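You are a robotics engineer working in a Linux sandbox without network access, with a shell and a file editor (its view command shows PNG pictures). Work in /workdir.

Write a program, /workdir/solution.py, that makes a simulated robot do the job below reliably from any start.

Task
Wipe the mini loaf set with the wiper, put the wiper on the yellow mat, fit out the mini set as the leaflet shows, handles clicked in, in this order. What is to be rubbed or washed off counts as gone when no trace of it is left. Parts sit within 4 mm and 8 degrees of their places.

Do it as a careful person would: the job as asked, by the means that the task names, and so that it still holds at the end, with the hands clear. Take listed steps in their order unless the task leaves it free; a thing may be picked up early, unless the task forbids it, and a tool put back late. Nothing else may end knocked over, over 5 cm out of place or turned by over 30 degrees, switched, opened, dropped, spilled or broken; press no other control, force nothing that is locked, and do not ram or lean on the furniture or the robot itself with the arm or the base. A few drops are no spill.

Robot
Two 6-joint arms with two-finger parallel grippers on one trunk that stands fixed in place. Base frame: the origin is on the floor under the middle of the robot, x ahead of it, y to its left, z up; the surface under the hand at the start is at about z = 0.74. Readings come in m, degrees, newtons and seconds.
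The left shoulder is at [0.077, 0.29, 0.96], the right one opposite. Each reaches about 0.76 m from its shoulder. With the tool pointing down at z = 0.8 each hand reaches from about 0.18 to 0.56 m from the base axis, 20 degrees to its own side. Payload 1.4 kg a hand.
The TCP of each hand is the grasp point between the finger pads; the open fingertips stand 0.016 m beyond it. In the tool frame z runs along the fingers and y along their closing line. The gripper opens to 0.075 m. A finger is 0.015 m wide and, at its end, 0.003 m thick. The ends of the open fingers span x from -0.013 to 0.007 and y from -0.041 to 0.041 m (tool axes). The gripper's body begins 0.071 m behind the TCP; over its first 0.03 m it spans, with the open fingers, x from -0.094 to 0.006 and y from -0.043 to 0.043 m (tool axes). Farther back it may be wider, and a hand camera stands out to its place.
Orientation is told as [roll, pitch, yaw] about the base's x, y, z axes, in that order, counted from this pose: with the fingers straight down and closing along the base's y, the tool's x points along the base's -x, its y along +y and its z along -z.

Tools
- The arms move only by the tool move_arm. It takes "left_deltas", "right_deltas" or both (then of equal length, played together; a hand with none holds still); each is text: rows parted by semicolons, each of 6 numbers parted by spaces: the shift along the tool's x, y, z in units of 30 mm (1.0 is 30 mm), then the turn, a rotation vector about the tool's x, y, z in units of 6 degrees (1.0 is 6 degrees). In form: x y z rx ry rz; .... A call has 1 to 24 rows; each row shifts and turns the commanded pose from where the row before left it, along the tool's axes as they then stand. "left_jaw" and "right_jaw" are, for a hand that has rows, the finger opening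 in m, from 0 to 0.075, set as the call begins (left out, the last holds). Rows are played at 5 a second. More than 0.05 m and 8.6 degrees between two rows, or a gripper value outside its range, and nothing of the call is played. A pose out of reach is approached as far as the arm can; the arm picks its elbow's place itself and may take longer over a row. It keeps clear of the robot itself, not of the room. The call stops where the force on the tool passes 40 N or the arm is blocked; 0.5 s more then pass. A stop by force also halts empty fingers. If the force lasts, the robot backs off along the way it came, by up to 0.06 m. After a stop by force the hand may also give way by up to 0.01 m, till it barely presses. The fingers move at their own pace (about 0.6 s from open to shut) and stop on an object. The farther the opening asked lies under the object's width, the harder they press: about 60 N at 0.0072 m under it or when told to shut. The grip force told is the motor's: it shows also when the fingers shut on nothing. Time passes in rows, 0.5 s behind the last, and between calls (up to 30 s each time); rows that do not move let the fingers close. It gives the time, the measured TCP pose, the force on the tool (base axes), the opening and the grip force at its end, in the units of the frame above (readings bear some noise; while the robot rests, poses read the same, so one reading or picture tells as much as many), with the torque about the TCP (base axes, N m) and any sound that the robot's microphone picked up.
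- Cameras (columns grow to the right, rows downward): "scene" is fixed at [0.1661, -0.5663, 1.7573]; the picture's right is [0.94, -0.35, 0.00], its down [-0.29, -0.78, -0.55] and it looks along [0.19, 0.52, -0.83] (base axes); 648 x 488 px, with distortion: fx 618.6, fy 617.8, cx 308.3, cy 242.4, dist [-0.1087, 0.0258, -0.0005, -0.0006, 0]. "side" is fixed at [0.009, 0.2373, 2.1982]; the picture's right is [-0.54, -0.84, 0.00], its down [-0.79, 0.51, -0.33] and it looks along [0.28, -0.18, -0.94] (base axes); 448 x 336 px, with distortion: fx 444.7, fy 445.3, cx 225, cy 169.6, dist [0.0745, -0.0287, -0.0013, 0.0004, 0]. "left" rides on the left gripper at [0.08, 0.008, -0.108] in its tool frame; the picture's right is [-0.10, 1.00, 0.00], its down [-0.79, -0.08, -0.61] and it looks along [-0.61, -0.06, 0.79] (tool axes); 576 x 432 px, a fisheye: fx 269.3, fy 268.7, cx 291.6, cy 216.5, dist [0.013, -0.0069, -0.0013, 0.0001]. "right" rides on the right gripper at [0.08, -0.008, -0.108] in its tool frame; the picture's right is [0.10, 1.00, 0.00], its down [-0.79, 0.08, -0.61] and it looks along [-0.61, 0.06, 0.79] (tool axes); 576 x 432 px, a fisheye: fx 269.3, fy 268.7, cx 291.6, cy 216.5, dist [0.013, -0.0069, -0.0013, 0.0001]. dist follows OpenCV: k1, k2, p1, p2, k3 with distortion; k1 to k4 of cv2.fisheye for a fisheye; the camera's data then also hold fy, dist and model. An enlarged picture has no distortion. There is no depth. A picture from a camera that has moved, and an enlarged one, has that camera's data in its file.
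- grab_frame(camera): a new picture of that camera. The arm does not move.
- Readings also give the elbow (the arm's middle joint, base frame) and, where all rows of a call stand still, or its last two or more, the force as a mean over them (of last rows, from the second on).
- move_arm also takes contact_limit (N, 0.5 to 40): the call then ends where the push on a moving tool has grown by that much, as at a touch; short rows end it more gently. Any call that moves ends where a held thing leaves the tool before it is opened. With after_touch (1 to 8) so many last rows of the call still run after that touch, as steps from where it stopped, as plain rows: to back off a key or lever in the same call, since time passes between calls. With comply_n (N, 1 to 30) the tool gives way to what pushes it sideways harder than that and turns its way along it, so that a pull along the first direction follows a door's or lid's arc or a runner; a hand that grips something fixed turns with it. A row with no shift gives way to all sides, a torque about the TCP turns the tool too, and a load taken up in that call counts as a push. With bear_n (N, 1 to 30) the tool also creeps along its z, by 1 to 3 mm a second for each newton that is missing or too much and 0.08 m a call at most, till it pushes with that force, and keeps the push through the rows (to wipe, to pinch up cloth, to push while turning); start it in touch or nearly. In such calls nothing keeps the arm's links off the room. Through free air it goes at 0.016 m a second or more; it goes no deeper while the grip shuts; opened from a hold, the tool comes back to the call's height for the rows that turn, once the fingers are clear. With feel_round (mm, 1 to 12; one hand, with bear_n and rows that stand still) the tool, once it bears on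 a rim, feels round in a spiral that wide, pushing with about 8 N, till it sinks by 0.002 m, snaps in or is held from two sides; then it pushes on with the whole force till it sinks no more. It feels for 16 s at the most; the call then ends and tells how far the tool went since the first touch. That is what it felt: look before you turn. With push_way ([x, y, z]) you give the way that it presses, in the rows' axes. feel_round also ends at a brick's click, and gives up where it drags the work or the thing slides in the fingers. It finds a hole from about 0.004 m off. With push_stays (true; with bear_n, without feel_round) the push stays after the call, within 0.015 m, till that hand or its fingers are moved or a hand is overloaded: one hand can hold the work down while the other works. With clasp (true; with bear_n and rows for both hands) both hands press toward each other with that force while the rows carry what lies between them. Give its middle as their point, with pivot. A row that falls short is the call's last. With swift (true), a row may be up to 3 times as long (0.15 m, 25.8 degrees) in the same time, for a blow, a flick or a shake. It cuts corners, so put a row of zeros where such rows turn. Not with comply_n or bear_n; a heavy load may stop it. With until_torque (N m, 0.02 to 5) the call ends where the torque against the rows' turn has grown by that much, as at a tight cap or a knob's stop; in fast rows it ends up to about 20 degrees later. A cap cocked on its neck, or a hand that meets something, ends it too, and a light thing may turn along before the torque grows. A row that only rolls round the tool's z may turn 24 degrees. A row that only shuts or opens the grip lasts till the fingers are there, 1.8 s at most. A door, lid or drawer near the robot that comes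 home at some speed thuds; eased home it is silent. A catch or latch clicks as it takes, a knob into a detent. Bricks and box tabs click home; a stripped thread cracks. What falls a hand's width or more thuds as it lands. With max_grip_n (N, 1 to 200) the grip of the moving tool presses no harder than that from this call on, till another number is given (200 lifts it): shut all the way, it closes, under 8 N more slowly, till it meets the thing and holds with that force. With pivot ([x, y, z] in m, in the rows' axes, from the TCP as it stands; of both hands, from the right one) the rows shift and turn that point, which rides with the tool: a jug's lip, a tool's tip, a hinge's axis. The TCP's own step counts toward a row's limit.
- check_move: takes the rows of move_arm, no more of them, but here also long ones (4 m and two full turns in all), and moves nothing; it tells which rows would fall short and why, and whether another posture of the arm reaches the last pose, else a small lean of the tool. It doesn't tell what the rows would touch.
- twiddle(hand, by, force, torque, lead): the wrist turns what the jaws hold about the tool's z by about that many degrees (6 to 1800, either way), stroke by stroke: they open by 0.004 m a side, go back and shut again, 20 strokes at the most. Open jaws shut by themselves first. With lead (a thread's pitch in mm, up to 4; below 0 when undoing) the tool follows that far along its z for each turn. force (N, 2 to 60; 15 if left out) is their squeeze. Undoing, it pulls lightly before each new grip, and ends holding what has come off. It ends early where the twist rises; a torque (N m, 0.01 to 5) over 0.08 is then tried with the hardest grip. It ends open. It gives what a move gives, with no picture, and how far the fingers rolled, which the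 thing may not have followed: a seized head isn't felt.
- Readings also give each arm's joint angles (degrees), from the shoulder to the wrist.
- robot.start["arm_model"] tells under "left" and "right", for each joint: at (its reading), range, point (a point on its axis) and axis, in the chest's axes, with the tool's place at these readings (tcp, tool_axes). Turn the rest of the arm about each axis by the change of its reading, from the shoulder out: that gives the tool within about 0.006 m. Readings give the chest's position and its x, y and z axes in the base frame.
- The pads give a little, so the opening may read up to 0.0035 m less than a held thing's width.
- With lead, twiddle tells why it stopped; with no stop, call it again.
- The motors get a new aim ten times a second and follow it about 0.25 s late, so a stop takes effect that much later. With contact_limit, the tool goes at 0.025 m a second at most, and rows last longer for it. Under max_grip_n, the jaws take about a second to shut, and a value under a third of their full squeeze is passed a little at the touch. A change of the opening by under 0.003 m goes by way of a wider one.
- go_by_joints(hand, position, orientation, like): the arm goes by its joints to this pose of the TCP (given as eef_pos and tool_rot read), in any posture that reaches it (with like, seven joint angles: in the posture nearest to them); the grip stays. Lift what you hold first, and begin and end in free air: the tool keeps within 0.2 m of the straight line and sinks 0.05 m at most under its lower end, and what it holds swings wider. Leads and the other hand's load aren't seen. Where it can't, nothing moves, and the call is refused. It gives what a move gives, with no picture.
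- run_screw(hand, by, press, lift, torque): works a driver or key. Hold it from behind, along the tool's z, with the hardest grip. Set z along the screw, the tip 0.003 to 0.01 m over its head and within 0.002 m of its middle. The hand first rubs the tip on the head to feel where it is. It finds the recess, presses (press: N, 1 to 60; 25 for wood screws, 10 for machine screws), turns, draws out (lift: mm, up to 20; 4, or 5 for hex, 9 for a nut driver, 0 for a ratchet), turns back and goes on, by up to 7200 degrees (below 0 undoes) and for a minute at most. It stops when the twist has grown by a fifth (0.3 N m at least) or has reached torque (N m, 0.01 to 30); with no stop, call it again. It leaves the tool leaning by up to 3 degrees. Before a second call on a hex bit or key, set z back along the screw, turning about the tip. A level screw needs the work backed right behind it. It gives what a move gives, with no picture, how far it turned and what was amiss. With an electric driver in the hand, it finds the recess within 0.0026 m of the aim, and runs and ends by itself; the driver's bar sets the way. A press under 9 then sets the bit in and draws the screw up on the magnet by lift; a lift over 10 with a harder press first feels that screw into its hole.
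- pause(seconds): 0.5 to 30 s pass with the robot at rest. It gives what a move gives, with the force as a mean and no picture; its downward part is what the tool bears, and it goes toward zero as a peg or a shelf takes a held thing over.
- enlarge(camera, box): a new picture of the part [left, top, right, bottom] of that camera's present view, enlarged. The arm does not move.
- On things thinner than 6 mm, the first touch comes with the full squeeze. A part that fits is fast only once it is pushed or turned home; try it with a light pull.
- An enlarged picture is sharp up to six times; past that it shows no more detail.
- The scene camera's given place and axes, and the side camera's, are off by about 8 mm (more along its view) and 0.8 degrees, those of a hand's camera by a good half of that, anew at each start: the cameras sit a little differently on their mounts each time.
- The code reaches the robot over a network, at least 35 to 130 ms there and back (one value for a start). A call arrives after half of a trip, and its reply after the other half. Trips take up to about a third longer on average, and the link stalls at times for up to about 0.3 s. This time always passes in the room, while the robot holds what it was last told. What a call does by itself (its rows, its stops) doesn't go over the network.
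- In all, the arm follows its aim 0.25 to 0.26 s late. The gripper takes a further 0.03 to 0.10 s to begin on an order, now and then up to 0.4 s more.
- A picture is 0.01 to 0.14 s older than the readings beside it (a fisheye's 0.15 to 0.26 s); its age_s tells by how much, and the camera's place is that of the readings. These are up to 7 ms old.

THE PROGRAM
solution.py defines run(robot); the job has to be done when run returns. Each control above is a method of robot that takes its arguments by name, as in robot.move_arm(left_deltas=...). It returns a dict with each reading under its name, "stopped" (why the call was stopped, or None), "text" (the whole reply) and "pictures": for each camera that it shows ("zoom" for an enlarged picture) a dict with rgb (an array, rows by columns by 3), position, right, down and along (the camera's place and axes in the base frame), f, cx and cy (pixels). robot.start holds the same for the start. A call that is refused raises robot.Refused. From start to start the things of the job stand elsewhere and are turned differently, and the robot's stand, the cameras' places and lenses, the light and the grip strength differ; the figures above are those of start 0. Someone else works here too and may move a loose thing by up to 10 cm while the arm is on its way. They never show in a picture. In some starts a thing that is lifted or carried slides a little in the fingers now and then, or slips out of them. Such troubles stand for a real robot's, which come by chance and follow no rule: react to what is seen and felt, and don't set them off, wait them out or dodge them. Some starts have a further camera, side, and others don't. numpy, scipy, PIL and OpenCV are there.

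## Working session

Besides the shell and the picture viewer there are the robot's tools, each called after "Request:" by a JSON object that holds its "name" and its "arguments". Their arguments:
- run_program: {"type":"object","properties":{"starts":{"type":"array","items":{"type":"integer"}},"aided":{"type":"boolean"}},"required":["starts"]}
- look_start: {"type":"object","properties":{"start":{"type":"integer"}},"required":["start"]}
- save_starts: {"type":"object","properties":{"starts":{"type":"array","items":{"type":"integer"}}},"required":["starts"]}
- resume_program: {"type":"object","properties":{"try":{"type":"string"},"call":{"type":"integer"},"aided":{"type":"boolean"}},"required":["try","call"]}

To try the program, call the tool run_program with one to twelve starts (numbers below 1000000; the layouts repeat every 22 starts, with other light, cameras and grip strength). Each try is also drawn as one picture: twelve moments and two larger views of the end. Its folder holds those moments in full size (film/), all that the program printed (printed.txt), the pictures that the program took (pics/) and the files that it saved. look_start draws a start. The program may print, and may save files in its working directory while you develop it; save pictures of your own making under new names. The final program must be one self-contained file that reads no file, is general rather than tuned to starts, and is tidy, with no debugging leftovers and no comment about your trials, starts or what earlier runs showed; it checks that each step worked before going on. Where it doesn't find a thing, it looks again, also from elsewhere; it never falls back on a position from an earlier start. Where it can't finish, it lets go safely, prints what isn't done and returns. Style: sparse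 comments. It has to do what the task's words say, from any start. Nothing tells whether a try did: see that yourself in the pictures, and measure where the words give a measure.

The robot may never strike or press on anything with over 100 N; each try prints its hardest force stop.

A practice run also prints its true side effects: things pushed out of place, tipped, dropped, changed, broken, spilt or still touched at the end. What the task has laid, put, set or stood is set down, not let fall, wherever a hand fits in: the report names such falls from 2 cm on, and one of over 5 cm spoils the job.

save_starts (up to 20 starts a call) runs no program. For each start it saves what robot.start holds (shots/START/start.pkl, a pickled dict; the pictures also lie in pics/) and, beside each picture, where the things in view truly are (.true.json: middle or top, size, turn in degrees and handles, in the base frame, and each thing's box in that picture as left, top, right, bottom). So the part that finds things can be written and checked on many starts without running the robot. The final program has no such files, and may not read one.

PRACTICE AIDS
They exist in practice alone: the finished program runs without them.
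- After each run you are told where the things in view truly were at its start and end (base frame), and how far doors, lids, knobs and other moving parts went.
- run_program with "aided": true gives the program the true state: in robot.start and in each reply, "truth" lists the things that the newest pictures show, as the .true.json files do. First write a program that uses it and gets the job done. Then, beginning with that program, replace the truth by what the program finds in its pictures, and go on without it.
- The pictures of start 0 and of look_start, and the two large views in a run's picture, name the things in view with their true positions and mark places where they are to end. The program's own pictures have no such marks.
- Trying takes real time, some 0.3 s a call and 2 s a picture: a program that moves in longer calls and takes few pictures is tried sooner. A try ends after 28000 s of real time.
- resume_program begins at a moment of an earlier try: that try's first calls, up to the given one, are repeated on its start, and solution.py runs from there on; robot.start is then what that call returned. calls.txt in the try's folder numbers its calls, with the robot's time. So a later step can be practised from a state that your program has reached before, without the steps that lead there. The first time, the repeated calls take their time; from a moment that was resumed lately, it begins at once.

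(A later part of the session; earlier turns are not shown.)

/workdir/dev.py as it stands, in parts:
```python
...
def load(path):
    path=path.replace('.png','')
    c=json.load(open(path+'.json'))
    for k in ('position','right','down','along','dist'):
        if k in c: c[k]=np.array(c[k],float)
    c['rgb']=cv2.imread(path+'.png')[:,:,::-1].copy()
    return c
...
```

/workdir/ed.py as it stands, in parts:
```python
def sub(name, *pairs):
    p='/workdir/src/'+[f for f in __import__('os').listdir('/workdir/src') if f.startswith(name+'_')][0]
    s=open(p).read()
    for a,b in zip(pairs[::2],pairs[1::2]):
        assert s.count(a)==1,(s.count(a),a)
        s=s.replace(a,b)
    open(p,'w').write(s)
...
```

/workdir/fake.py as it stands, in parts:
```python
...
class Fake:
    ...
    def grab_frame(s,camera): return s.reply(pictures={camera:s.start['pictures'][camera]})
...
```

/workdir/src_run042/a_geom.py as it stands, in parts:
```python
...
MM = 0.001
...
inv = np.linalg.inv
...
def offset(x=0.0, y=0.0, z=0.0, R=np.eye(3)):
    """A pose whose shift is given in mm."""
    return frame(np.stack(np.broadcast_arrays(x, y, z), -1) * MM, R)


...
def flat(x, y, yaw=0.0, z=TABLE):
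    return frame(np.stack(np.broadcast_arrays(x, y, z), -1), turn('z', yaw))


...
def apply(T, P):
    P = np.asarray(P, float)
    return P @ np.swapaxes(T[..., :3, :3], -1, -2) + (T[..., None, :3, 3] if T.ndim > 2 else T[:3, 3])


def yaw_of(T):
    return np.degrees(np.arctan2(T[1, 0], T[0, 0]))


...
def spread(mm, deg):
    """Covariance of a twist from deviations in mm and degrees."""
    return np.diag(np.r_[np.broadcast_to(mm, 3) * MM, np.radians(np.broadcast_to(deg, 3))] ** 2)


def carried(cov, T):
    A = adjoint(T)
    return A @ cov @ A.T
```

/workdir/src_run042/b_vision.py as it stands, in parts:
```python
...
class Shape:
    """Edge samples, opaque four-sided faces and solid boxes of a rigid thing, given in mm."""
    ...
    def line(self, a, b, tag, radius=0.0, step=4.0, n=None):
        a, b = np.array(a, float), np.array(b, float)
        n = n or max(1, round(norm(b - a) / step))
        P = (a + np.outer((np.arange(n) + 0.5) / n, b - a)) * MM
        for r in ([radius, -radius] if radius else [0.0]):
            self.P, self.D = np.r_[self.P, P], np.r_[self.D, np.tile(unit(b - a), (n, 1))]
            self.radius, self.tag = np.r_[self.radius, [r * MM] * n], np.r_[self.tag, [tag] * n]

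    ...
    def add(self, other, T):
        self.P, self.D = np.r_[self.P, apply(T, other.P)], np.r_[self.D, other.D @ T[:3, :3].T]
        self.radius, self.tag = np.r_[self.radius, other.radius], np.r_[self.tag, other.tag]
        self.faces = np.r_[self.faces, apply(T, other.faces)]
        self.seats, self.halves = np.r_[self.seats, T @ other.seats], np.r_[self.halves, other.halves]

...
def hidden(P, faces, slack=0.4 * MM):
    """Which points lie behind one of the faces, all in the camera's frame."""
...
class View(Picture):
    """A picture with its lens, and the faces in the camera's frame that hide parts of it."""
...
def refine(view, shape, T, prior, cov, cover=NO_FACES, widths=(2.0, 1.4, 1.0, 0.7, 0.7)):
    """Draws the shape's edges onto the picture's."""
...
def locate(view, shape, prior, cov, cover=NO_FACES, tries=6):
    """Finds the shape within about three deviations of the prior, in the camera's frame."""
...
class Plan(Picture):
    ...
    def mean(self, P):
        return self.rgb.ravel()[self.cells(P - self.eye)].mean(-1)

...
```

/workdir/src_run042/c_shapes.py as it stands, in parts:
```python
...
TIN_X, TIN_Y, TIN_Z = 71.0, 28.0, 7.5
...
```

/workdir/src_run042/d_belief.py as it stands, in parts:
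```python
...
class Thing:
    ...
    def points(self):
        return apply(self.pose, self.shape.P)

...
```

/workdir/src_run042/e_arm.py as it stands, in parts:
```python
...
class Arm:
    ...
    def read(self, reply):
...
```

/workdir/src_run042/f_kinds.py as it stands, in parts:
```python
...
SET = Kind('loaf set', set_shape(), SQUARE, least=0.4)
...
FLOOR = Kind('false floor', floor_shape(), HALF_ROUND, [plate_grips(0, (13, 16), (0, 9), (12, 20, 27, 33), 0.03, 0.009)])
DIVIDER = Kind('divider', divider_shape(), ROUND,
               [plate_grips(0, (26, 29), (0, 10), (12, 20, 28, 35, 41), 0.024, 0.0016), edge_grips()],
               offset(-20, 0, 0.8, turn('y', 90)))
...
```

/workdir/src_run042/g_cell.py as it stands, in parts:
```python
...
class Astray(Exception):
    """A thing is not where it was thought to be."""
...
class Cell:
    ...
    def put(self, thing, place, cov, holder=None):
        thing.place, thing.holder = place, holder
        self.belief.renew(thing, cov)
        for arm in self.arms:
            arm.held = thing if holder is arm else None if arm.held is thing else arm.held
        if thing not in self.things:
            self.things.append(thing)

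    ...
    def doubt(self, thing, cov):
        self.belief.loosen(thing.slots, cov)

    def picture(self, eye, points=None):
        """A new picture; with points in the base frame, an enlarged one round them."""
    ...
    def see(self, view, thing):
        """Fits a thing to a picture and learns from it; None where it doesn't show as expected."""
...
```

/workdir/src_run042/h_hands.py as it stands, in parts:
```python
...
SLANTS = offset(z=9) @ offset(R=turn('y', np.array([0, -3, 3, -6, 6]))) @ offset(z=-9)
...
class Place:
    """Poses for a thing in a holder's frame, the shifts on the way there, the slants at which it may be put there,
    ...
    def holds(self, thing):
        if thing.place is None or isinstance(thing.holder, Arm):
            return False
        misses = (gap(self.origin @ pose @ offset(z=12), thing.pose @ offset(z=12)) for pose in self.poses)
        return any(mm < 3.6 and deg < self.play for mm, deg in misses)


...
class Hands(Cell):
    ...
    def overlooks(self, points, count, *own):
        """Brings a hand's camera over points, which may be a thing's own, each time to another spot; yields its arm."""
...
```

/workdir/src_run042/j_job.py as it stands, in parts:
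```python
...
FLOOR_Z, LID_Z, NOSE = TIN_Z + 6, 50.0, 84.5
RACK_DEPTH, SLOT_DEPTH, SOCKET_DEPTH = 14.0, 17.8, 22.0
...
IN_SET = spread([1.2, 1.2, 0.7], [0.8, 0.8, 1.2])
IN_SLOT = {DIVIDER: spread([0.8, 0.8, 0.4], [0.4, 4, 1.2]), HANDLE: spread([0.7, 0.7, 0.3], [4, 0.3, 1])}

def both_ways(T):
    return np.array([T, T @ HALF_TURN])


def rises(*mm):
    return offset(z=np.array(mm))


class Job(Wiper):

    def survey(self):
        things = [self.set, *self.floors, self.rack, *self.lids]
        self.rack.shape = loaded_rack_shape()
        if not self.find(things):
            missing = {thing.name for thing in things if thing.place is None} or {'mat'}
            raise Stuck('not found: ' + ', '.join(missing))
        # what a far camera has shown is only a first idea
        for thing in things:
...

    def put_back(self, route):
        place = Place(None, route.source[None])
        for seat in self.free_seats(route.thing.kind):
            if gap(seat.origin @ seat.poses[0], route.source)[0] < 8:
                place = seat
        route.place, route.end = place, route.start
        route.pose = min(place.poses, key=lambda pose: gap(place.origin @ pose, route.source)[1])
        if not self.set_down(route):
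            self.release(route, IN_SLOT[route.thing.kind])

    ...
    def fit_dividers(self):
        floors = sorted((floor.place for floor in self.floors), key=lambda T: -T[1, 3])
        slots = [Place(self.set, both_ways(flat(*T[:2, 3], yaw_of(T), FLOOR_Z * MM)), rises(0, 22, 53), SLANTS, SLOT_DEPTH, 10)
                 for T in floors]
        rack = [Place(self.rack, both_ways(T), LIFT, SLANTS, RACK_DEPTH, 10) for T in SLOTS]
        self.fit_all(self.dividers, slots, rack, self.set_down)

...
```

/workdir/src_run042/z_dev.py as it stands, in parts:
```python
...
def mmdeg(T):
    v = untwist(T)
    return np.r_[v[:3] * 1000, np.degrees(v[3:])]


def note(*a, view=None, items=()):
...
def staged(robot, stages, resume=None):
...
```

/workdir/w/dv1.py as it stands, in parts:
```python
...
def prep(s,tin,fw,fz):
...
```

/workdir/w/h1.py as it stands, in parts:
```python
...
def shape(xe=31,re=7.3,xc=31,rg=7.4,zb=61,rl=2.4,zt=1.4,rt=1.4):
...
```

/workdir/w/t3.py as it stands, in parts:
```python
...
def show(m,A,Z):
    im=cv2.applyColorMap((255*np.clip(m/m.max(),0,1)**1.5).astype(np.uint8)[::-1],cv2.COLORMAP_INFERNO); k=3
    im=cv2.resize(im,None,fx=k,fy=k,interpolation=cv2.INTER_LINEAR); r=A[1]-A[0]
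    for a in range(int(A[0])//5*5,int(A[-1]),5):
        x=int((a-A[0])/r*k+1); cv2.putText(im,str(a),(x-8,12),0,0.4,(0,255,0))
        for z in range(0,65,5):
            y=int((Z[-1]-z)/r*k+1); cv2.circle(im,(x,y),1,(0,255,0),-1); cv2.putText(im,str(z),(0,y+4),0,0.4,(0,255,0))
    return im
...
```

```bash
cd /workdir; cat > w/dv2.py <<'E'
from w.dv1 import *
P='/workdir/runs/043_start126/pics/'
for a,b in (('300_right','301_zoom'),('333_left','334_zoom'),('369_right','370_zoom'),('406_right','407_zoom')):
    w,z,f0=prep(126,1,P+a+'.png',P+b+'.png')
    F=f0.T@offset(0,0,TIN_Z); cover=apply(f0.T,SET.shape.faces)
    r=locate(w,FLOOR.shape,F,spread([2,2,0.3],[0.3,0.3,1]),cover)
    print(a,'%.2f n%d'%(r.score,r.count),mmdeg(inv(F)@r.T).round(1))
E
./py w/dv2.py
cat > w/dv3.py <<'E'
from w.dv1 import *
cheeks={}
for k in (-1,1):
    cheeks[k]=Shape(); cheeks[k].line((k*4.5,-20,23.8),(k*4.5,20,23.8),'cheek',n=14)
for s,tin,has,fw,fz,cov,S,F in pickle.load(open('/workdir/w/dv%s.pkl'%sys.argv[1],'rb')):
    if not has: continue
    z=View(load(fz)); z.cover=cov
    cover=np.r_[apply(S,SET.shape.faces),apply(F,FLOOR.shape.faces)]
    row='%d %d |'%(s,tin)
    for x in (-5.5,0,5.5):
        C=carried(spread([0.5,1,0.3],[0.4,4,1.2]),offset(z=17 if x else 9))
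        f=locate(z,DIVIDER.shape,F@offset(x,0,6),C,cover)
        T=inv(F)@f.T
        row+=' %.2f n%d off %.1f x17 %.1f top %.1f lean %.1f|'%(f.score,f.count,f.off,apply(T,[0,0,0.0178])[0]*1000,apply(T,[0,0,0.04])[0]*1000,mmdeg(T)[4])
    for k in (-1,1):
        f=refine(z,cheeks[k],F,F,spread(0.15,0.1),apply(S,SET.shape.faces))
        row+=' %.2f'%f.score
    print(row,flush=True)
E
(OMP_NUM_THREADS=1 timeout 400 ./py w/dv3.py 42 > tmp/o42.txt 2>&1 &  OMP_NUM_THREADS=1 timeout 400 ./py w/dv3.py 43 > tmp/o43.txt 2>&1; wait); cat tmp/o42.txt tmp/o43.txt
```

```text
300_right 0.69 n196 [ 1.8 -0.5 -0.  -0.   0.1  0.7]
333_left 0.78 n132 [-1.3  0.   0.1 -0.   0.2 -0.5]
369_right 0.71 n200 [-1.7 -0.4  0.1 -0.  -0.1 -0.1]
406_right 0.78 n137 [-1.5 -0.4  0.2  0.   0.2  0.1]
104 0 | 0.55 n84 off 5.4 x17 -3.3 top 0.7 lean 10.3| 0.84 n71 off 0.9 x17 0.3 top 0.2 lean -0.2| 0.70 n70 off 5.3 x17 3.7 top 0.1 lean -9.2| 0.91 0.03
104 1 | 0.55 n84 off 3.7 x17 -4.2 top -1.9 lean 5.7| 0.81 n71 off 2.0 x17 -0.5 top -1.8 lean -3.5| 0.52 n60 off 4.1 x17 4.7 top -1.3 lean -15.6| 0.95 0.01
104 2 | 0.39 n84 off 3.5 x17 -4.8 top -4.7 lean 0.1| 0.74 n72 off 1.4 x17 0.2 top -0.1 lean -0.8| 0.71 n70 off 4.0 x17 5.8 top 0.9 lean -12.6| 0.90 0.00
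105 0 | 0.59 n84 off 5.7 x17 -3.4 top 0.9 lean 11.1| 0.83 n72 off 2.3 x17 0.5 top 0.4 lean -0.2| 0.48 n69 off 2.9 x17 4.8 top 0.9 lean -10.0| 0.93 0.01
105 1 | 0.54 n82 off 4.2 x17 -4.6 top -0.0 lean 11.9| 0.86 n72 off 0.8 x17 -0.0 top -0.1 lean -0.1| 0.73 n69 off 3.8 x17 4.4 top 0.2 lean -10.9| 0.98 0.33
105 2 | 0.66 n84 off 3.7 x17 -4.2 top -2.1 lean 5.4| 0.84 n72 off 2.9 x17 -1.0 top -2.2 lean -3.2| 0.63 n69 off 4.2 x17 4.4 top -0.9 lean -13.9| 0.84 0.00
106 0 | 0.46 n84 off 2.8 x17 -4.5 top -2.7 lean 4.5| 0.74 n70 off 2.3 x17 -0.6 top -2.6 lean -5.3| 0.25 n71 off 3.6 x17 4.6 top -0.4 lean -13.0| 0.83 0.00
106 1 | 0.30 n84 off 1.7 x17 -4.9 top -4.7 lean 0.3| 0.76 n72 off 2.6 x17 1.1 top 1.1 lean 0.0| 0.73 n71 off 4.7 x17 4.1 top 1.1 lean -7.9| 0.71 0.01
106 2 | 0.52 n84 off 5.4 x17 -3.5 top 0.6 lean 10.6| 0.65 n72 off 1.7 x17 0.3 top 0.3 lean 0.0| 0.59 n70 off 5.4 x17 4.6 top 0.3 lean -11.1| 0.84 0.00
107 0 | 0.62 n84 off 4.4 x17 -3.7 top -2.5 lean 3.2| 0.83 n72 off 1.8 x17 -0.5 top -2.2 lean -4.4| 0.68 n59 off 5.4 x17 4.3 top -1.8 lean -16.1| 0.92 0.01
107 1 | 0.53 n84 off 3.4 x17 -4.0 top -2.5 lean 3.9| 0.82 n72 off 1.6 x17 -0.6 top -2.4 lean -4.5| 0.18 n71 off 2.0 x17 5.0 top 3.7 lean -3.4| 0.82 0.01
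107 2 | 0.60 n84 off 6.1 x17 -2.8 top 0.8 lean 9.3| 0.72 n71 off 2.1 x17 0.8 top 0.5 lean -0.9| 0.70 n70 off 4.8 x17 4.6 top 0.6 lean -10.6| 0.69 0.02
108 0 | 0.52 n84 off 2.6 x17 -4.6 top -2.8 lean 4.7| 0.80 n71 off 2.1 x17 -0.8 top -2.9 lean -5.3| 0.08 n71 off 2.0 x17 5.0 top 6.2 lean 3.1| 0.85 0.00
108 1 | 0.56 n84 off 6.1 x17 -2.9 top 0.5 lean 8.9| 0.67 n72 off 2.0 x17 0.1 top 0.4 lean 0.7| 0.73 n71 off 4.9 x17 4.1 top 0.4 lean -9.7| 0.97 0.01
108 2 | 0.54 n84 off 5.2 x17 -3.6 top 0.4 lean 10.4| 0.71 n72 off 2.0 x17 0.4 top 0.1 lean -0.6| 0.66 n65 off 4.0 x17 4.4 top 0.5 lean -10.2| 0.82 0.01
109 0 | 0.61 n84 off 4.5 x17 -3.4 top -1.9 lean 3.8| 0.85 n72 off 1.6 x17 -0.6 top -1.9 lean -3.4| 0.62 n59 off 4.1 x17 4.7 top -1.2 lean -15.5| 0.77 0.01
109 1 | 0.49 n84 off 4.0 x17 -3.9 top -2.2 lean 4.5| 0.78 n72 off 2.9 x17 -0.2 top -2.2 lean -5.0| 0.45 n68 off 4.1 x17 4.8 top -1.1 lean -15.5| 0.76 0.00
109 2 | 0.51 n84 off 5.9 x17 -3.2 top 0.2 lean 8.8| 0.64 n72 off 2.1 x17 0.1 top -0.1 lean -0.3| 0.67 n70 off 3.4 x17 5.5 top 1.2 lean -11.2| 0.97 0.01
110 0 | 0.49 n84 off 2.7 x17 -4.6 top -2.6 lean 5.3| 0.75 n72 off 2.1 x17 -0.6 top -2.6 lean -4.9| 0.59 n59 off 4.6 x17 4.4 top -1.8 lean -16.2| 0.95 0.01
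110 1 | 0.56 n84 off 6.2 x17 -2.9 top 0.5 lean 8.8| 0.79 n72 off 1.9 x17 0.4 top 0.3 lean -0.3| 0.71 n71 off 5.1 x17 5.1 top 0.4 lean -12.1| 0.71 0.01
110 2 | 0.49 n84 off 5.5 x17 -3.9 top 0.7 lean 11.8| 0.73 n72 off 2.3 x17 0.2 top 0.2 lean -0.1| 0.54 n65 off 3.4 x17 4.9 top 0.7 lean -10.9| 0.97 0.02
111 0 | 0.58 n84 off 4.6 x17 -3.3 top -1.6 lean 4.3| 0.66 n72 off 1.2 x17 -0.5 top -1.5 lean -2.7| 0.72 n58 off 5.2 x17 4.1 top -1.3 lean -14.1| 0.96 0.00
111 1 | 0.57 n84 off 2.6 x17 -4.7 top -2.8 lean 5.0| 0.67 n72 off 2.2 x17 -0.7 top -3.1 lean -6.2| 0.54 n62 off 5.0 x17 4.8 top -1.5 lean -16.5| 0.96 0.01
111 2 | 0.59 n84 off 5.9 x17 -2.9 top 0.4 lean 8.4| 0.74 n72 off 2.5 x17 0.6 top -0.0 lean -1.6| 0.58 n70 off 3.0 x17 5.5 top 0.8 lean -12.0| 0.86 0.02
112 0 | 0.50 n84 off 6.0 x17 -3.2 top 0.0 lean 8.3| 0.79 n72 off 1.2 x17 0.1 top 0.0 lean -0.1| 0.49 n71 off 3.3 x17 4.8 top 0.7 lean -10.6| 0.92 0.01
112 1 | 0.50 n84 off 3.1 x17 -4.4 top -2.2 lean 5.6| 0.72 n72 off 1.8 x17 -0.8 top -2.2 lean -3.7| 0.58 n64 off 4.5 x17 5.6 top -1.2 lean -17.9| 0.91 0.01
112 2 | 0.61 n84 off 3.3 x17 -4.2 top -2.4 lean 4.6| 0.70 n72 off 3.0 x17 -1.6 top -2.6 lean -2.5| 0.42 n70 off 4.5 x17 4.8 top -0.0 lean -12.6| 0.97 0.01
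113 0 | 0.52 n84 off 4.5 x17 -3.7 top -0.1 lean 9.3| 0.81 n71 off 0.6 x17 -0.2 top -0.3 lean -0.3| 0.66 n56 off 3.4 x17 5.4 top 0.4 lean -13.1| 0.69 0.01
113 1 | 0.55 n84 off 3.2 x17 -4.3 top -2.5 lean 4.7| 0.77 n71 off 1.9 x17 -0.6 top -2.4 lean -4.7| 0.71 n53 off 7.2 x17 4.9 top -2.3 lean -18.8| 0.83 0.95
113 2 | 0.51 n84 off 5.0 x17 -3.8 top 0.4 lean 10.9| 0.78 n72 off 1.4 x17 -0.1 top -0.1 lean -0.0| 0.71 n71 off 3.6 x17 4.3 top 0.7 lean -9.3| 0.97 0.00
114 0 | 0.56 n84 off 4.7 x17 -3.6 top 0.2 lean 10.0| 0.81 n72 off 1.3 x17 0.0 top 0.0 lean -0.0| 0.76 n50 off 3.1 x17 5.2 top 0.5 lean -12.0| 0.85 0.01
114 1 | 0.65 n84 off 4.2 x17 -4.0 top -3.1 lean 2.2| 0.79 n72 off 1.4 x17 -0.8 top -2.3 lean -4.0| 0.73 n68 off 4.7 x17 3.7 top -1.2 lean -12.9| 0.94 0.21
114 2 | 0.59 n84 off 1.8 x17 -5.2 top -2.8 lean 6.1| 0.76 n72 off 1.5 x17 -1.0 top -3.0 lean -5.0| 0.71 n68 off 4.9 x17 4.7 top -1.8 lean -17.0| 0.97 0.00
115 0 | 0.52 n84 off 6.0 x17 -4.2 top 2.2 lean 16.8| 0.73 n72 off 1.8 x17 0.8 top 1.5 lean 1.8| 0.72 n71 off 4.0 x17 4.6 top 1.3 lean -8.6| 0.94 0.01
115 1 | 0.57 n84 off 3.5 x17 -4.0 top -2.3 lean 4.4| 0.71 n72 off 1.9 x17 -0.8 top -2.4 lean -4.3| 0.67 n67 off 5.4 x17 3.9 top -1.2 lean -13.2| 0.97 0.01
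115 2 | 0.51 n84 off 3.2 x17 -4.5 top -1.8 lean 6.8| 0.69 n72 off 1.7 x17 -0.4 top -1.9 lean -3.9| 0.70 n57 off 5.7 x17 4.7 top -1.5 lean -16.0| 0.96 0.01
116 0 | 0.58 n84 off 4.1 x17 -4.1 top -1.7 lean 6.1| 0.82 n72 off 1.8 x17 -0.7 top -1.7 lean -2.6| 0.59 n62 off 4.1 x17 5.3 top -0.8 lean -15.9| 0.98 0.01
116 1 | 0.53 n84 off 4.8 x17 -4.7 top 0.5 lean 13.4| 0.71 n72 off 2.8 x17 0.1 top -0.1 lean -0.6| 0.66 n65 off 3.9 x17 4.7 top -0.1 lean -12.6| 0.76 0.01
116 2 | 0.51 n84 off 3.4 x17 -4.5 top -2.3 lean 5.7| 0.75 n72 off 2.2 x17 -0.9 top -2.3 lean -3.6| 0.51 n62 off 5.0 x17 4.4 top -1.4 lean -15.1| 0.95 0.00
117 0 | 0.50 n84 off 6.1 x17 -3.0 top 0.4 lean 8.9| 0.82 n72 off 1.8 x17 0.2 top 0.3 lean 0.2| 0.55 n68 off 2.8 x17 5.0 top 1.0 lean -10.5| 0.96 0.01
117 1 | 0.52 n84 off 3.7 x17 -4.2 top -1.6 lean 6.7| 0.81 n72 off 1.9 x17 -0.8 top -1.7 lean -2.3| 0.55 n66 off 3.9 x17 5.0 top -0.9 lean -15.4| 0.96 0.00
117 2 | 0.61 n75 off 4.8 x17 -3.8 top 0.5 lean 11.1| 0.89 n63 off 1.9 x17 0.5 top -0.1 lean -1.5| 0.82 n62 off 4.7 x17 4.5 top 0.1 lean -11.6| 0.96 0.03
118 0 | 0.63 n84 off 5.6 x17 -3.3 top 0.9 lean 10.9| 0.84 n72 off 2.6 x17 0.6 top 0.5 lean -0.2| 0.51 n70 off 3.0 x17 4.4 top 0.8 lean -9.5| 0.90 0.01
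118 1 | 0.55 n84 off 3.1 x17 -4.3 top -2.6 lean 4.4| 0.80 n71 off 2.8 x17 -0.3 top -2.5 lean -5.8| 0.55 n60 off 4.6 x17 4.3 top -2.0 lean -16.3| 0.90 0.01
118 2 | 0.58 n84 off 3.9 x17 -3.8 top -2.0 lean 4.6| 0.66 n72 off 2.7 x17 -0.2 top -2.4 lean -5.6| 0.68 n70 off 4.5 x17 4.7 top -1.0 lean -14.9| 0.94 0.00
119 0 | 0.52 n84 off 5.9 x17 -3.4 top -0.5 lean 7.6| 0.82 n72 off 2.1 x17 -0.4 top -0.4 lean 0.1| 0.55 n61 off 3.9 x17 4.3 top 0.3 lean -10.3| 0.97 0.00
119 1 | 0.53 n84 off 3.2 x17 -4.5 top -2.1 lean 6.2| 0.87 n72 off 2.2 x17 -0.7 top -2.3 lean -4.2| 0.59 n55 off 4.3 x17 4.4 top -1.5 lean -15.5| 0.89 0.01
119 2 | 0.56 n84 off 3.6 x17 -4.9 top -1.3 lean 9.3| 0.80 n72 off 2.3 x17 -0.6 top -1.9 lean -3.4| 0.56 n56 off 4.1 x17 4.7 top -0.6 lean -13.8| 0.74 0.03
120 0 | 0.58 n84 off 4.9 x17 -3.5 top 0.6 lean 10.6| 0.79 n71 off 0.9 x17 0.3 top 0.2 lean -0.3| 0.54 n62 off 3.9 x17 4.1 top 0.5 lean -9.4| 0.94 0.01
120 1 | 0.49 n84 off 4.3 x17 -4.1 top -1.4 lean 7.1| 0.79 n72 off 1.7 x17 -0.6 top -1.4 lean -1.9| 0.54 n62 off 4.3 x17 4.5 top -0.7 lean -13.5| 0.97 0.01
120 2 | 0.51 n84 off 5.1 x17 -5.1 top 0.4 lean 14.4| 0.78 n72 off 1.5 x17 0.3 top -0.1 lean -1.1| 0.62 n71 off 5.1 x17 3.4 top -0.1 lean -9.0| 0.87 0.03
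121 0 | 0.54 n84 off 2.8 x17 -4.4 top -3.1 lean 3.5| 0.85 n72 off 2.2 x17 -1.0 top -3.0 lean -5.2| 0.50 n71 off 4.5 x17 4.6 top -1.8 lean -16.9| 0.90 0.01
121 1 | 0.62 n84 off 6.8 x17 -2.8 top 2.4 lean 13.5| 0.77 n71 off 1.8 x17 0.7 top 1.9 lean 3.2| 0.78 n70 off 4.1 x17 4.7 top 1.8 lean -7.5| 0.96 0.03
121 2 | 0.52 n84 off 3.6 x17 -4.4 top -2.3 lean 5.3| 0.70 n71 off 2.9 x17 -0.9 top -2.4 lean -4.0| 0.63 n60 off 4.6 x17 4.7 top -1.5 lean -16.2| 0.93 0.01
122 0 | 0.61 n84 off 3.6 x17 -4.0 top -1.6 lean 6.0| 0.86 n72 off 1.3 x17 -0.5 top -1.6 lean -2.8| 0.56 n66 off 4.1 x17 5.1 top -1.0 lean -16.0| 0.92 0.00
122 1 | 0.56 n84 off 5.4 x17 -3.6 top 0.6 lean 10.8| 0.80 n71 off 1.3 x17 0.5 top 0.5 lean -0.1| 0.73 n70 off 5.2 x17 3.7 top 0.3 lean -9.0| 0.95 0.01
122 2 | 0.64 n84 off 4.9 x17 -3.6 top 0.7 lean 11.2| 0.82 n72 off 1.0 x17 -0.1 top -0.0 lean 0.2| 0.72 n70 off 5.5 x17 3.8 top -0.1 lean -10.3| 0.96 0.03
123 0 | 0.51 n84 off 5.3 x17 -3.4 top 0.9 lean 11.1| 0.75 n71 off 1.5 x17 0.5 top 0.5 lean -0.2| 0.71 n70 off 5.1 x17 4.2 top 0.3 lean -10.1| 0.85 0.01
123 1 | 0.49 n84 off 3.0 x17 -4.2 top -2.3 lean 5.0| 0.62 n72 off 1.5 x17 -0.8 top -2.2 lean -3.8| 0.52 n60 off 4.5 x17 5.1 top -1.4 lean -17.1| 0.94 0.00
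123 2 | 0.64 n84 off 4.2 x17 -3.6 top -1.6 lean 5.2| 0.85 n71 off 1.4 x17 -0.6 top -1.8 lean -3.1| 0.70 n70 off 5.0 x17 4.3 top -0.7 lean -13.2| 0.78 0.01
124 0 | 0.52 n84 off 6.7 x17 -3.0 top 1.2 lean 10.8| 0.73 n72 off 2.6 x17 0.6 top 0.6 lean -0.1| 0.61 n69 off 5.4 x17 4.4 top 0.4 lean -10.4| 0.91 0.01
124 1 | 0.48 n84 off 4.6 x17 -4.2 top -1.8 lean 6.3| 0.73 n71 off 2.8 x17 -0.8 top -1.7 lean -2.5| 0.54 n64 off 4.3 x17 4.7 top -0.9 lean -14.8| 0.96 0.01
124 2 | 0.55 n84 off 5.7 x17 -2.9 top 0.4 lean 8.7| 0.73 n72 off 1.6 x17 0.5 top 0.2 lean -0.9| 0.68 n69 off 4.8 x17 4.3 top 0.2 lean -10.7| 0.72 0.01
125 0 | 0.56 n84 off 3.0 x17 -4.3 top -2.2 lean 5.6| 0.85 n71 off 3.0 x17 -0.2 top -2.0 lean -4.6| 0.71 n58 off 4.8 x17 4.1 top -1.8 lean -15.5| 0.78 0.01
125 1 | 0.56 n84 off 3.2 x17 -4.3 top -2.9 lean 3.8| 0.79 n69 off 2.6 x17 -0.5 top -2.8 lean -5.9| 0.25 n72 off 3.9 x17 4.6 top -0.9 lean -14.3| 0.91 0.00
125 2 | 0.53 n84 off 2.8 x17 -4.9 top -2.1 lean 7.1| 0.71 n72 off 1.8 x17 -0.5 top -2.4 lean -4.8| 0.66 n70 off 5.4 x17 4.7 top -1.1 lean -15.2| 0.94 0.01
126 0 | 0.46 n84 off 2.6 x17 -4.5 top -2.0 lean 6.4| 0.66 n71 off 1.1 x17 -0.7 top -2.3 lean -4.3| 0.19 n70 off 1.8 x17 6.2 top 5.9 lean -0.8| 0.94 0.00
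126 1 | 0.24 n84 off 1.2 x17 -5.5 top -6.1 lean -1.5| 0.65 n72 off 3.5 x17 1.5 top 5.4 lean 10.1| 0.72 n71 off 1.8 x17 6.1 top 5.1 lean -2.7| 0.95 0.78
126 2 | 0.65 n84 off 3.2 x17 -4.1 top -2.4 lean 4.3| 0.82 n72 off 2.0 x17 -0.6 top -2.5 lean -4.7| 0.31 n68 off 2.4 x17 4.7 top 1.8 lean -7.7| 0.98 0.00
127 0 | 0.55 n84 off 2.5 x17 -4.5 top -2.1 lean 6.1| 0.80 n71 off 1.2 x17 -0.6 top -2.4 lean -4.5| 0.59 n59 off 4.7 x17 4.4 top -1.8 lean -16.1| 0.65 0.00
127 1 | 0.51 n84 off 5.0 x17 -4.0 top 1.2 lean 13.5| 0.70 n72 off 1.7 x17 0.6 top 0.4 lean -0.4| 0.75 n71 off 4.4 x17 4.1 top 0.5 lean -9.3| 0.73 0.01
127 2 | 0.51 n84 off 3.4 x17 -4.6 top -2.1 lean 6.5| 0.77 n71 off 1.9 x17 -0.6 top -2.1 lean -3.8| 0.68 n58 off 5.8 x17 4.3 top -1.6 lean -15.3| 0.95 0.01
```

```bash
cd /workdir; cat ed.py; grep -n "def \|^class " src/i_wipe.py; sed -n '/def stow_cloth/,/^$/p;/def wipe(/,/^$/p' src/i_wipe.py; cat src/k_run.py
python3 - <<'E'
import re
p='/workdir/src/j_job.py'; s=open(p).read()
s=s.replace('''IN_SLOT = {''','''FLOOR_PLAY = spread([1.6, 1.2, 0], [0, 0, 0.7])
IN_SLOT = {''',1)
s=s.replace('''class Job(Wiper):
''','''def slot_poses(floor):
    return both_ways(flat(*floor.place[:2, 3], yaw_of(floor.place), FLOOR_Z * MM))


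def divider_on(view, floor, cover):
    """Fits a divider in the slot of a floor, or beside it, whichever agrees best with the cheeks that show."""
    cheek, fits = Shape(), []
    cheek.line((4.5, -20, 23.8), (4.5, 20, 23.8), 'cheek', n=14)
    shown = np.array([refine(view, cheek, T, T, spread(0.15, 0.1), cover).score for T in both_ways(floor)])
    for x, pivot in ((0, 9), (-5.5, SLOT_DEPTH), (5.5, SLOT_DEPTH)):
        cov = carried(spread([0.5, 1, 0.3], [0.4, 4, 1.2]), offset(z=pivot))
        fit = locate(view, DIVIDER.shape, floor @ offset(x, 0, 6), cov, np.r_[cover, apply(floor, FLOOR.shape.faces)])
        bare = [1 - hidden(apply(T, cheek.P), apply(fit.T, DIVIDER.shape.faces)).mean() for T in both_ways(floor)]
        fits.append((fit.score - 0.012 * fit.off ** 2 - 0.4 * np.abs(shown - bare).sum(), fit))
    note('divider on', shown, ['%.2f (%.2f)' % (value, fit.score) for value, fit in fits])  # dev
    return max(fits, key=lambda pair: pair[0])[1]


class Job(Wiper):
''',1)
s=s.replace('''    def put_back(self, route):
''','''    def see_divider(self, arm, divider):
        """Measures a divider against its false floor; the floors shift as dividers go in and out."""
        view = self.picture(arm)
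        self.see(view, self.set)
        for slot, floor in zip(self.seats[DIVIDER], self.floors):
            if not any(other.done and slot.holds(other) for other in self.dividers):
                self.doubt(floor, FLOOR_PLAY)
                self.see(view, floor)
                slot.poses = slot_poses(floor)
        note('floors', [floor.place[:2, 3] * 1000 for floor in self.floors])  # dev
        floor = min(self.floors, key=lambda floor: abs(floor.place[1, 3] - divider.place[1, 3]))
        view, cover = self.picture(arm, divider.points()), self.cover(arm.camera, floor, divider)
        base = locate(view, FLOOR.shape, inv(arm.camera) @ floor.pose, spread(0.8, 0.3), self.cover(arm.camera, floor))
        fit = divider_on(view, base.T, cover)
        note('divider', '%.2f %.2f' % (base.score, fit.score), mmdeg(inv(base.T) @ fit.T), view=view, items=[(FLOOR.shape, base.T, cover), (DIVIDER.shape, fit.T, cover)])  # dev
        if fit.score < DIVIDER.least or fit.count < 25:
            return False
        self.put(divider, floor.place @ inv(base.T) @ fit.T, spread(0.5, 1), self.set)
        return True

    def inspect(self, arm, thing):
        if thing.kind is not DIVIDER or thing.holder is not self.set:
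            super().inspect(arm, thing)
        elif not any(self.see_divider(other, thing) for other in self.overlooks(thing.points(), 2, thing)):
            raise Astray(thing)

    def put_back(self, route):
''',1)
s=s.replace('''        floors = sorted((floor.place for floor in self.floors), key=lambda T: -T[1, 3])
        slots = [Place(self.set, both_ways(flat(*T[:2, 3], yaw_of(T), FLOOR_Z * MM)), rises(0, 22, 53), SLANTS, SLOT_DEPTH, 10)
                 for T in floors]
''','''        self.floors.sort(key=lambda floor: -floor.place[1, 3])
        slots = [Place(self.set, slot_poses(floor), rises(0, 22, 53), SLANTS, SLOT_DEPTH, 10) for floor in self.floors]
''',1)
open(p,'w').write(s)
E
cat > w/dv4.py <<'E'
from w.dv1 import *
for s,tin,has,fw,fz,cov,S,F in pickle.load(open('/workdir/w/dv%s.pkl'%sys.argv[1],'rb')):
    if not has: continue
    z=View(load(fz)); z.cover=cov
    cover=apply(S,SET.shape.faces)
    extra=''
    if tin==0:
        w=View(load(fw)); w.cover=cov
        G=S@offset(0,0,TIN_Z); r=locate(w,FLOOR.shape,G,FLOOR_PLAY+spread(0.5,0.2),cover)
        extra='mid %.2f n%d'%(r.score,r.count)
    F0=F@offset(0.7,-0.5,0.3)
    base=locate(z,FLOOR.shape,F0,spread(0.8,0.3),np.r_[cover,apply(F0@offset(1.5,0,6),DIVIDER.shape.faces)])
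    print(s,tin,end=' '); fit=divider_on(z,base.T,cover)
    T=inv(base.T)@fit.T
    if abs(apply(T,[0,0,0.012])[0])>0.002 or extra: print('     ',mmdeg(T),extra)
E
(OMP_NUM_THREADS=1 timeout 400 ./py w/dv4.py 42 > tmp/o42.txt 2>&1 &  OMP_NUM_THREADS=1 timeout 400 ./py w/dv4.py 43 > tmp/o43.txt 2>&1; wait); cat tmp/o42.txt tmp/o43.txt | sed "s/0 0s divider on//; s/'//g"
```

```text
def sub(name, *pairs):
    p='/workdir/src/'+[f for f in __import__('os').listdir('/workdir/src') if f.startswith(name+'_')][0]
    s=open(p).read()
    for a,b in zip(pairs[::2],pairs[1::2]):
        assert s.count(a)==1,(s.count(a),a)
        s=s.replace(a,b)
    open(p,'w').write(s)
def between(name,start,end,new):
    p='/workdir/src/'+[f for f in __import__('os').listdir('/workdir/src') if f.startswith(name+'_')][0]
    s=open(p).read(); assert s.count(start)==1,start
    i=s.index(start); j=s.index(end,i+1) if end else len(s)
    open(p,'w').write(s[:i]+new+s[j:])
13:def blots(rgb):
21:class Wiper(Hands):
23:    def strokes(self, arm, tin):
36:    def reaching(self, arm, middle, height):
45:    def find_cloth(self):
52:    def take_cloth(self, arm, cells):
79:    def lay_cloth(self, arm, shift=(0, 0, 0)):
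90:    def move_cloth(self, cells, shift=(0, 0, 0)):
100:    def tug(self, arm, goal, mm):
113:    def draw_out(self, arm, middle):
125:    def scrub(self, arm, tin):
138:    def set_shift(self, guess):
149:    def push_set(self, shift, diagonally):
179:    def reseat(self):
189:    def scrub_all(self, tins):
215:    def share_on_mat(self, cells):
218:    def stow_cloth(self):
227:    def stained(self, tin):
228:        def floor(inset, cell):
245:    def wipe(self):
    def stow_cloth(self):
        for needed in (0.92, 0.92, 0.8, 0.7, 0.6):
            cells = self.find_cloth()
            note('on mat', self.share_on_mat(cells), cells.mean(0) * 1000, len(cells))  # dev
            if self.share_on_mat(cells) > needed:
                return
            self.move_cloth(cells)
        raise Stuck('the wiper does not stay on the mat')

    def wipe(self):
        dirty = TINS
        for _ in range(3):
            self.scrub_all(dirty)
            self.stow_cloth()
            dirty = [tin for tin in dirty if self.stained(tin)]
            if not dirty:
                return
        print('Dark traces still show in %d of the tins after three wipes.' % len(dirty))


def run(robot):
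    job = Job(robot)
    steps = [('finding the things', job.survey), ('wiping, and the wiper on the mat', job.wipe),
             ('the false floors', job.fit_floors), ('the dividers', job.fit_dividers), ('the lids', job.fit_lids),
             ('the handles', job.fit_handles), ('the last check', job.review)]
    try:
        while steps:
            steps[0][1]()
            steps.pop(0)
    except (Stuck, robot.Refused) as reason:
        print('Stopped: %s. Not done: %s.' % (reason, '; '.join(name for name, _ in steps)))
    job.withdraw()
104 0  [0.03 0.9 ] [0.78 (0.84), 0.13 (0.56), 0.27 (0.70)]
      [ 0.34 -0.22  5.93  0.11 -0.11  0.08] mid 0.87 n123
104 1  [0.01 0.94] [0.71 (0.81), 0.23 (0.55), -0.14 (0.69)]
104 2  [0.  0.9] [0.69 (0.75), -0.13 (0.38), 0.08 (0.70)]
105 0  [0.01 0.93] [0.74 (0.83), 0.11 (0.58), 0.33 (0.48)]
      [ 0.48  2.02  6.2  -0.04 -0.16  0.11] mid 0.87 n137
105 1  [0.33 0.98] [0.72 (0.86), -0.21 (0.59), 0.47 (0.74)]
105 2  [0.   0.83] [0.67 (0.84), 0.10 (0.60), -0.10 (0.63)]
106 0  [0.   0.83] [0.61 (0.74), 0.27 (0.50), -0.44 (0.13)]
      [ 1.07  1.63  5.92 -0.19 -5.27 -0.03] mid 0.00 n0
106 1  [0.01 0.7 ] [0.56 (0.76), -0.03 (0.29), 0.34 (0.74)]
106 2  [0.   0.84] [0.54 (0.65), 0.07 (0.52), 0.25 (0.46)]
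107 0  [0.01 0.9 ] [0.76 (0.83), 0.39 (0.62), 0.32 (0.59)]
      [ 0.74 -0.96  6.01  0.2  -4.26  0.13] mid 0.80 n140
107 1  [0.01 0.82] [0.72 (0.82), 0.05 (0.49), -0.17 (0.17)]
107 2  [0.02 0.69] [0.52 (0.71), -0.02 (0.60), 0.01 (0.63)]
108 0  [0.   0.84] [0.69 (0.80), 0.28 (0.56), -0.42 (0.08)]
      [ 0.83  1.44  6.24 -0.05 -5.25  0.04] mid 0.00 n0
108 1  [0.01 0.97] [0.59 (0.73), -0.14 (0.30), 0.29 (0.62)]
108 2  [0.01 0.82] [0.58 (0.71), 0.10 (0.54), 0.28 (0.51)]
109 0  [0.01 0.78] [0.72 (0.85), 0.28 (0.61), 0.30 (0.61)]
      [ 0.39  1.31  6.08  0.06 -3.34  0.19] mid 0.80 n136
109 1  [0.   0.76] [0.59 (0.78), 0.14 (0.49), -0.24 (0.49)]
109 2  [0.01 0.97] [0.57 (0.64), 0.05 (0.51), 0.50 (0.65)]
110 0  [0.01 0.95] [0.70 (0.77), 0.03 (0.49), 0.30 (0.60)]
      [ 0.91  1.35  5.85  0.12 -4.98  0.15] mid 0.68 n142
110 1  [0.  0.7] [0.62 (0.79), -0.06 (0.56), -0.14 (0.72)]
110 2  [0.02 0.97] [0.64 (0.72), -0.03 (0.50), -0.03 (0.51)]
111 0  [0.   0.95] [0.63 (0.66), 0.29 (0.58), 0.35 (0.71)]
      [ 0.35 -0.87  6.03  0.19 -2.67  0.16] mid 0.78 n114
111 1  [0.01 0.96] [0.60 (0.67), 0.10 (0.57), 0.18 (0.53)]
111 2  [0.02 0.86] [0.60 (0.74), -0.14 (0.54), 0.05 (0.68)]
112 0  [0.02 0.92] [0.71 (0.78), -0.03 (0.50), 0.36 (0.53)]
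      [ 0.03 -0.41  6.48 -0.08  0.04  0.07] mid 0.77 n186
112 1  [0.01 0.91] [0.65 (0.72), 0.02 (0.51), -0.11 (0.56)]
112 2  [0.01 0.97] [0.67 (0.78), 0.21 (0.61), 0.38 (0.75)]
113 0  [0.01 0.69] [0.67 (0.81), 0.11 (0.52), 0.37 (0.72)]
      [-0.12  0.13  5.94  0.07 -0.2   0.15] mid 0.82 n112
113 1  [0.95 0.83] [0.28 (0.77), -0.29 (0.55), 0.23 (0.79)]
113 2  [0.   0.96] [0.74 (0.78), 0.14 (0.51), 0.52 (0.72)]
114 0  [0.01 0.84] [0.73 (0.82), 0.20 (0.56), 0.41 (0.68)]
      [ 0.12  1.21  5.88  0.07 -0.05 -0.02] mid 0.84 n116
114 1  [0.21 0.94] [0.67 (0.80), 0.24 (0.66), 0.05 (0.76)]
114 2  [0.   0.97] [0.73 (0.78), 0.16 (0.59), 0.39 (0.71)]
115 0  [0.01 0.94] [0.67 (0.74), -0.56 (0.42), 0.46 (0.71)]
      [ 0.21 -1.37  5.94  0.03  1.92  0.23] mid 0.80 n124
115 1  [0.01 0.97] [0.64 (0.71), 0.25 (0.57), 0.17 (0.54)]
115 2  [0.01 0.96] [0.64 (0.70), -0.01 (0.51), 0.36 (0.68)]
116 0  [0.02 0.98] [0.77 (0.82), 0.09 (0.58), -0.01 (0.60)]
      [ 0.19 -1.    6.31  0.09 -2.7   0.04] mid 0.84 n201
116 1  [0.01 0.76] [0.54 (0.73), 0.07 (0.52), 0.39 (0.67)]
116 2  [0.   0.95] [0.67 (0.75), -0.02 (0.52), -0.04 (0.60)]
117 0  [0.01 0.96] [0.74 (0.82), -0.04 (0.49), 0.04 (0.55)]
      [0.08 0.71 6.65 0.08 0.28 0.15] mid 0.80 n188
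117 1  [0.   0.96] [0.73 (0.81), -0.07 (0.51), -0.06 (0.54)]
117 2  [0.03 0.96] [0.81 (0.89), 0.23 (0.61), 0.40 (0.79)]
118 0  [0.01 0.89] [0.72 (0.84), 0.18 (0.63), 0.21 (0.75)]
      [ 0.63  2.18  5.91  0.09 -0.14  0.03] mid 0.89 n132
118 1  [0.01 0.9 ] [0.66 (0.80), 0.06 (0.55), -0.50 (0.31)]
118 2  [0.   0.94] [0.55 (0.66), 0.36 (0.58), 0.34 (0.57)]
119 0  [0.   0.96] [0.75 (0.82), 0.10 (0.53), 0.34 (0.52)]
      [-0.4  -0.06  6.57 -0.1   0.03  0.4 ] mid 0.84 n186
119 1  [0.01 0.9 ] [0.76 (0.87), 0.30 (0.62), 0.13 (0.59)]
119 2  [0.03 0.75] [0.64 (0.80), 0.09 (0.55), 0.17 (0.53)]
120 0  [0.01 0.94] [0.76 (0.79), 0.22 (0.58), -0.08 (0.52)]
      [ 0.3   0.42  6.09  0.08 -0.14  0.46] mid 0.79 n142
120 1  [0.01 0.97] [0.73 (0.79), -0.10 (0.49), -0.08 (0.52)]
120 2  [0.03 0.87] [0.68 (0.78), -0.17 (0.52), 0.26 (0.61)]
121 0  [0.   0.89] [0.74 (0.86), 0.07 (0.54), 0.01 (0.34)]
      [ 0.57  0.26  6.62 -0.04 -5.12  0.19] mid 0.85 n185
121 1  [0.03 0.96] [0.70 (0.77), -0.02 (0.62), 0.51 (0.78)]
121 2  [0.01 0.91] [0.59 (0.71), 0.00 (0.53), 0.22 (0.55)]
122 0  [0.01 0.92] [0.80 (0.86), 0.40 (0.60), -0.02 (0.61)]
      [ 0.43  0.65  5.78  0.26 -2.76  0.16] mid 0.83 n209
122 1  [0.01 0.95] [0.78 (0.81), -0.12 (0.52), 0.29 (0.72)]
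122 2  [0.03 0.96] [0.78 (0.82), 0.29 (0.63), 0.22 (0.69)]
123 0  [0.01 0.85] [0.66 (0.75), -0.15 (0.47), 0.38 (0.56)]
      [ 0.55 -0.86  6.15  0.03 -0.14 -0.06] mid 0.78 n129
123 1  [0.   0.94] [0.57 (0.62), -0.01 (0.49), 0.24 (0.52)]
123 2  [0.01 0.78] [0.72 (0.84), 0.33 (0.64), 0.07 (0.43)]
124 0  [0.01 0.91] [0.62 (0.73), -0.33 (0.47), 0.32 (0.48)]
      [ 0.59  2.03  5.91 -0.21 -0.05 -0.28] mid 0.79 n127
124 1  [0.01 0.96] [0.64 (0.74), -0.12 (0.48), 0.23 (0.45)]
124 2  [0.01 0.72] [0.59 (0.73), 0.13 (0.46), 0.28 (0.68)]
125 0  [0.01 0.78] [0.65 (0.81), 0.10 (0.58), 0.29 (0.72)]
      [ 0.86  0.55  5.59  0.6  -4.39  0.29] mid 0.85 n123
125 1  [0.   0.91] [0.65 (0.83), 0.07 (0.58), -0.00 (0.24)]
125 2  [0.01 0.94] [0.63 (0.71), 0.04 (0.57), 0.29 (0.66)]
126 0  [0.   0.94] [0.62 (0.66), -0.02 (0.45), 0.18 (0.45)]
      [ 0.62  0.04  6.14  0.03 -4.25 -0.02] mid 0.78 n132
126 1  [0.78 0.95] [0.18 (0.65), -0.51 (0.31), 0.57 (0.72)]
      [ 6.93  0.99  6.02 -0.12 -2.67 -0.53] 
126 2  [0.01 0.98] [0.77 (0.83), 0.10 (0.64), 0.23 (0.31)]
127 0  [0.   0.64] [0.64 (0.80), 0.22 (0.56), -0.19 (0.61)]
      [ 0.77  0.09  5.97  0.06 -4.55  0.16] mid 0.83 n119
127 1  [0.01 0.73] [0.56 (0.70), -0.05 (0.51), 0.27 (0.75)]
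127 2  [0.01 0.95] [0.70 (0.77), 0.34 (0.60), 0.24 (0.68)]
```

```bash
cd /workdir; ./py - <<'E'
from ed import *
sub('j','''    for x, pivot in ((0, 9), (-5.5, SLOT_DEPTH), (5.5, SLOT_DEPTH)):
        cov = carried(spread([0.5, 1, 0.3], [0.4, 4, 1.2]), offset(z=pivot))
        fit = locate(view, DIVIDER.shape, floor @ offset(x, 0, 6), cov, np.r_[cover, apply(floor, FLOOR.shape.faces)])
        bare = [1 - hidden(apply(T, cheek.P), apply(fit.T, DIVIDER.shape.faces)).mean() for T in both_ways(floor)]
        fits.append((fit.score - 0.012 * fit.off ** 2 - 0.4 * np.abs(shown - bare).sum(), fit))
''','''    for x, pivot, favour in ((0, 9, 0.1), (-5.5, SLOT_DEPTH, 0), (5.5, SLOT_DEPTH, 0)):
        guess, cov = floor @ offset(x, 0, 6), carried(spread([0.5, 1, 0.3], [0.4, 4, 1.2]), offset(z=pivot))
        fit = locate(view, DIVIDER.shape, guess, cov, np.r_[cover, apply(floor, FLOOR.shape.faces)])
        bare = [1 - hidden(apply(T, cheek.P), apply(guess, DIVIDER.shape.faces)).mean() for T in both_ways(floor)]
        fits.append((fit.score + favour - 0.012 * fit.off ** 2 - 0.4 * np.abs(shown - bare).sum(), fit))
''')
E
cat > w/r8.py <<'E'


def div_truth(job, tag):
    job.robot.grab_frame(camera='scene')
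    note('TRUTH', tag, sorted((t['name'][-7:], round(t['centre'][1] * 1000), round(t['centre'][0] * 1000), round(t['centre'][2] * 1000), t['tilt']) for t in (job.robot.truth or []) if t['name'] in ('mini loaf set', 'tin divider', 'pierced false floor')))


def missing(job):
    enter, inspect, used = Job.enter, Job.inspect, set()
    sign = 1 if int(abs(job.robot.start['pictures']['scene']['position'][0]) * 1e4) % 2 else -1

    def bad_enter(self, route):
        k = self.seats[DIVIDER].index(route.place)
        if k == sum(d.done for d in self.dividers) and k not in used:
            used.add(k)
            dx = 6.0 * sign * (-1) ** k
            note('SABOTAGE', k, dx)
            route.pose = offset(dx) @ route.pose
            done = enter(self, route)
            route.pose = offset(-dx) @ route.pose
            return done
        return enter(self, route)

    def told_inspect(self, arm, thing):
        try:
            inspect(self, arm, thing)
        finally:
            note('TRUTH', sorted((t['name'][-7:], round(t['centre'][1] * 1000), round(t['centre'][0] * 1000), round(t['centre'][2] * 1000), t['tilt']) for t in (self.robot.truth or []) if t['name'] in ('mini loaf set', 'tin divider', 'pierced false floor')))

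    Job.enter, Job.inspect = bad_enter, told_inspect
    job.fit_dividers()


def run(robot):
    staged(robot, ['survey', 'stow_cloth', 'fit_floors', missing, 'withdraw', lambda job: div_truth(job, 'end')])
E
./mk w/r8.py
```

```text
2437 solution.py
```

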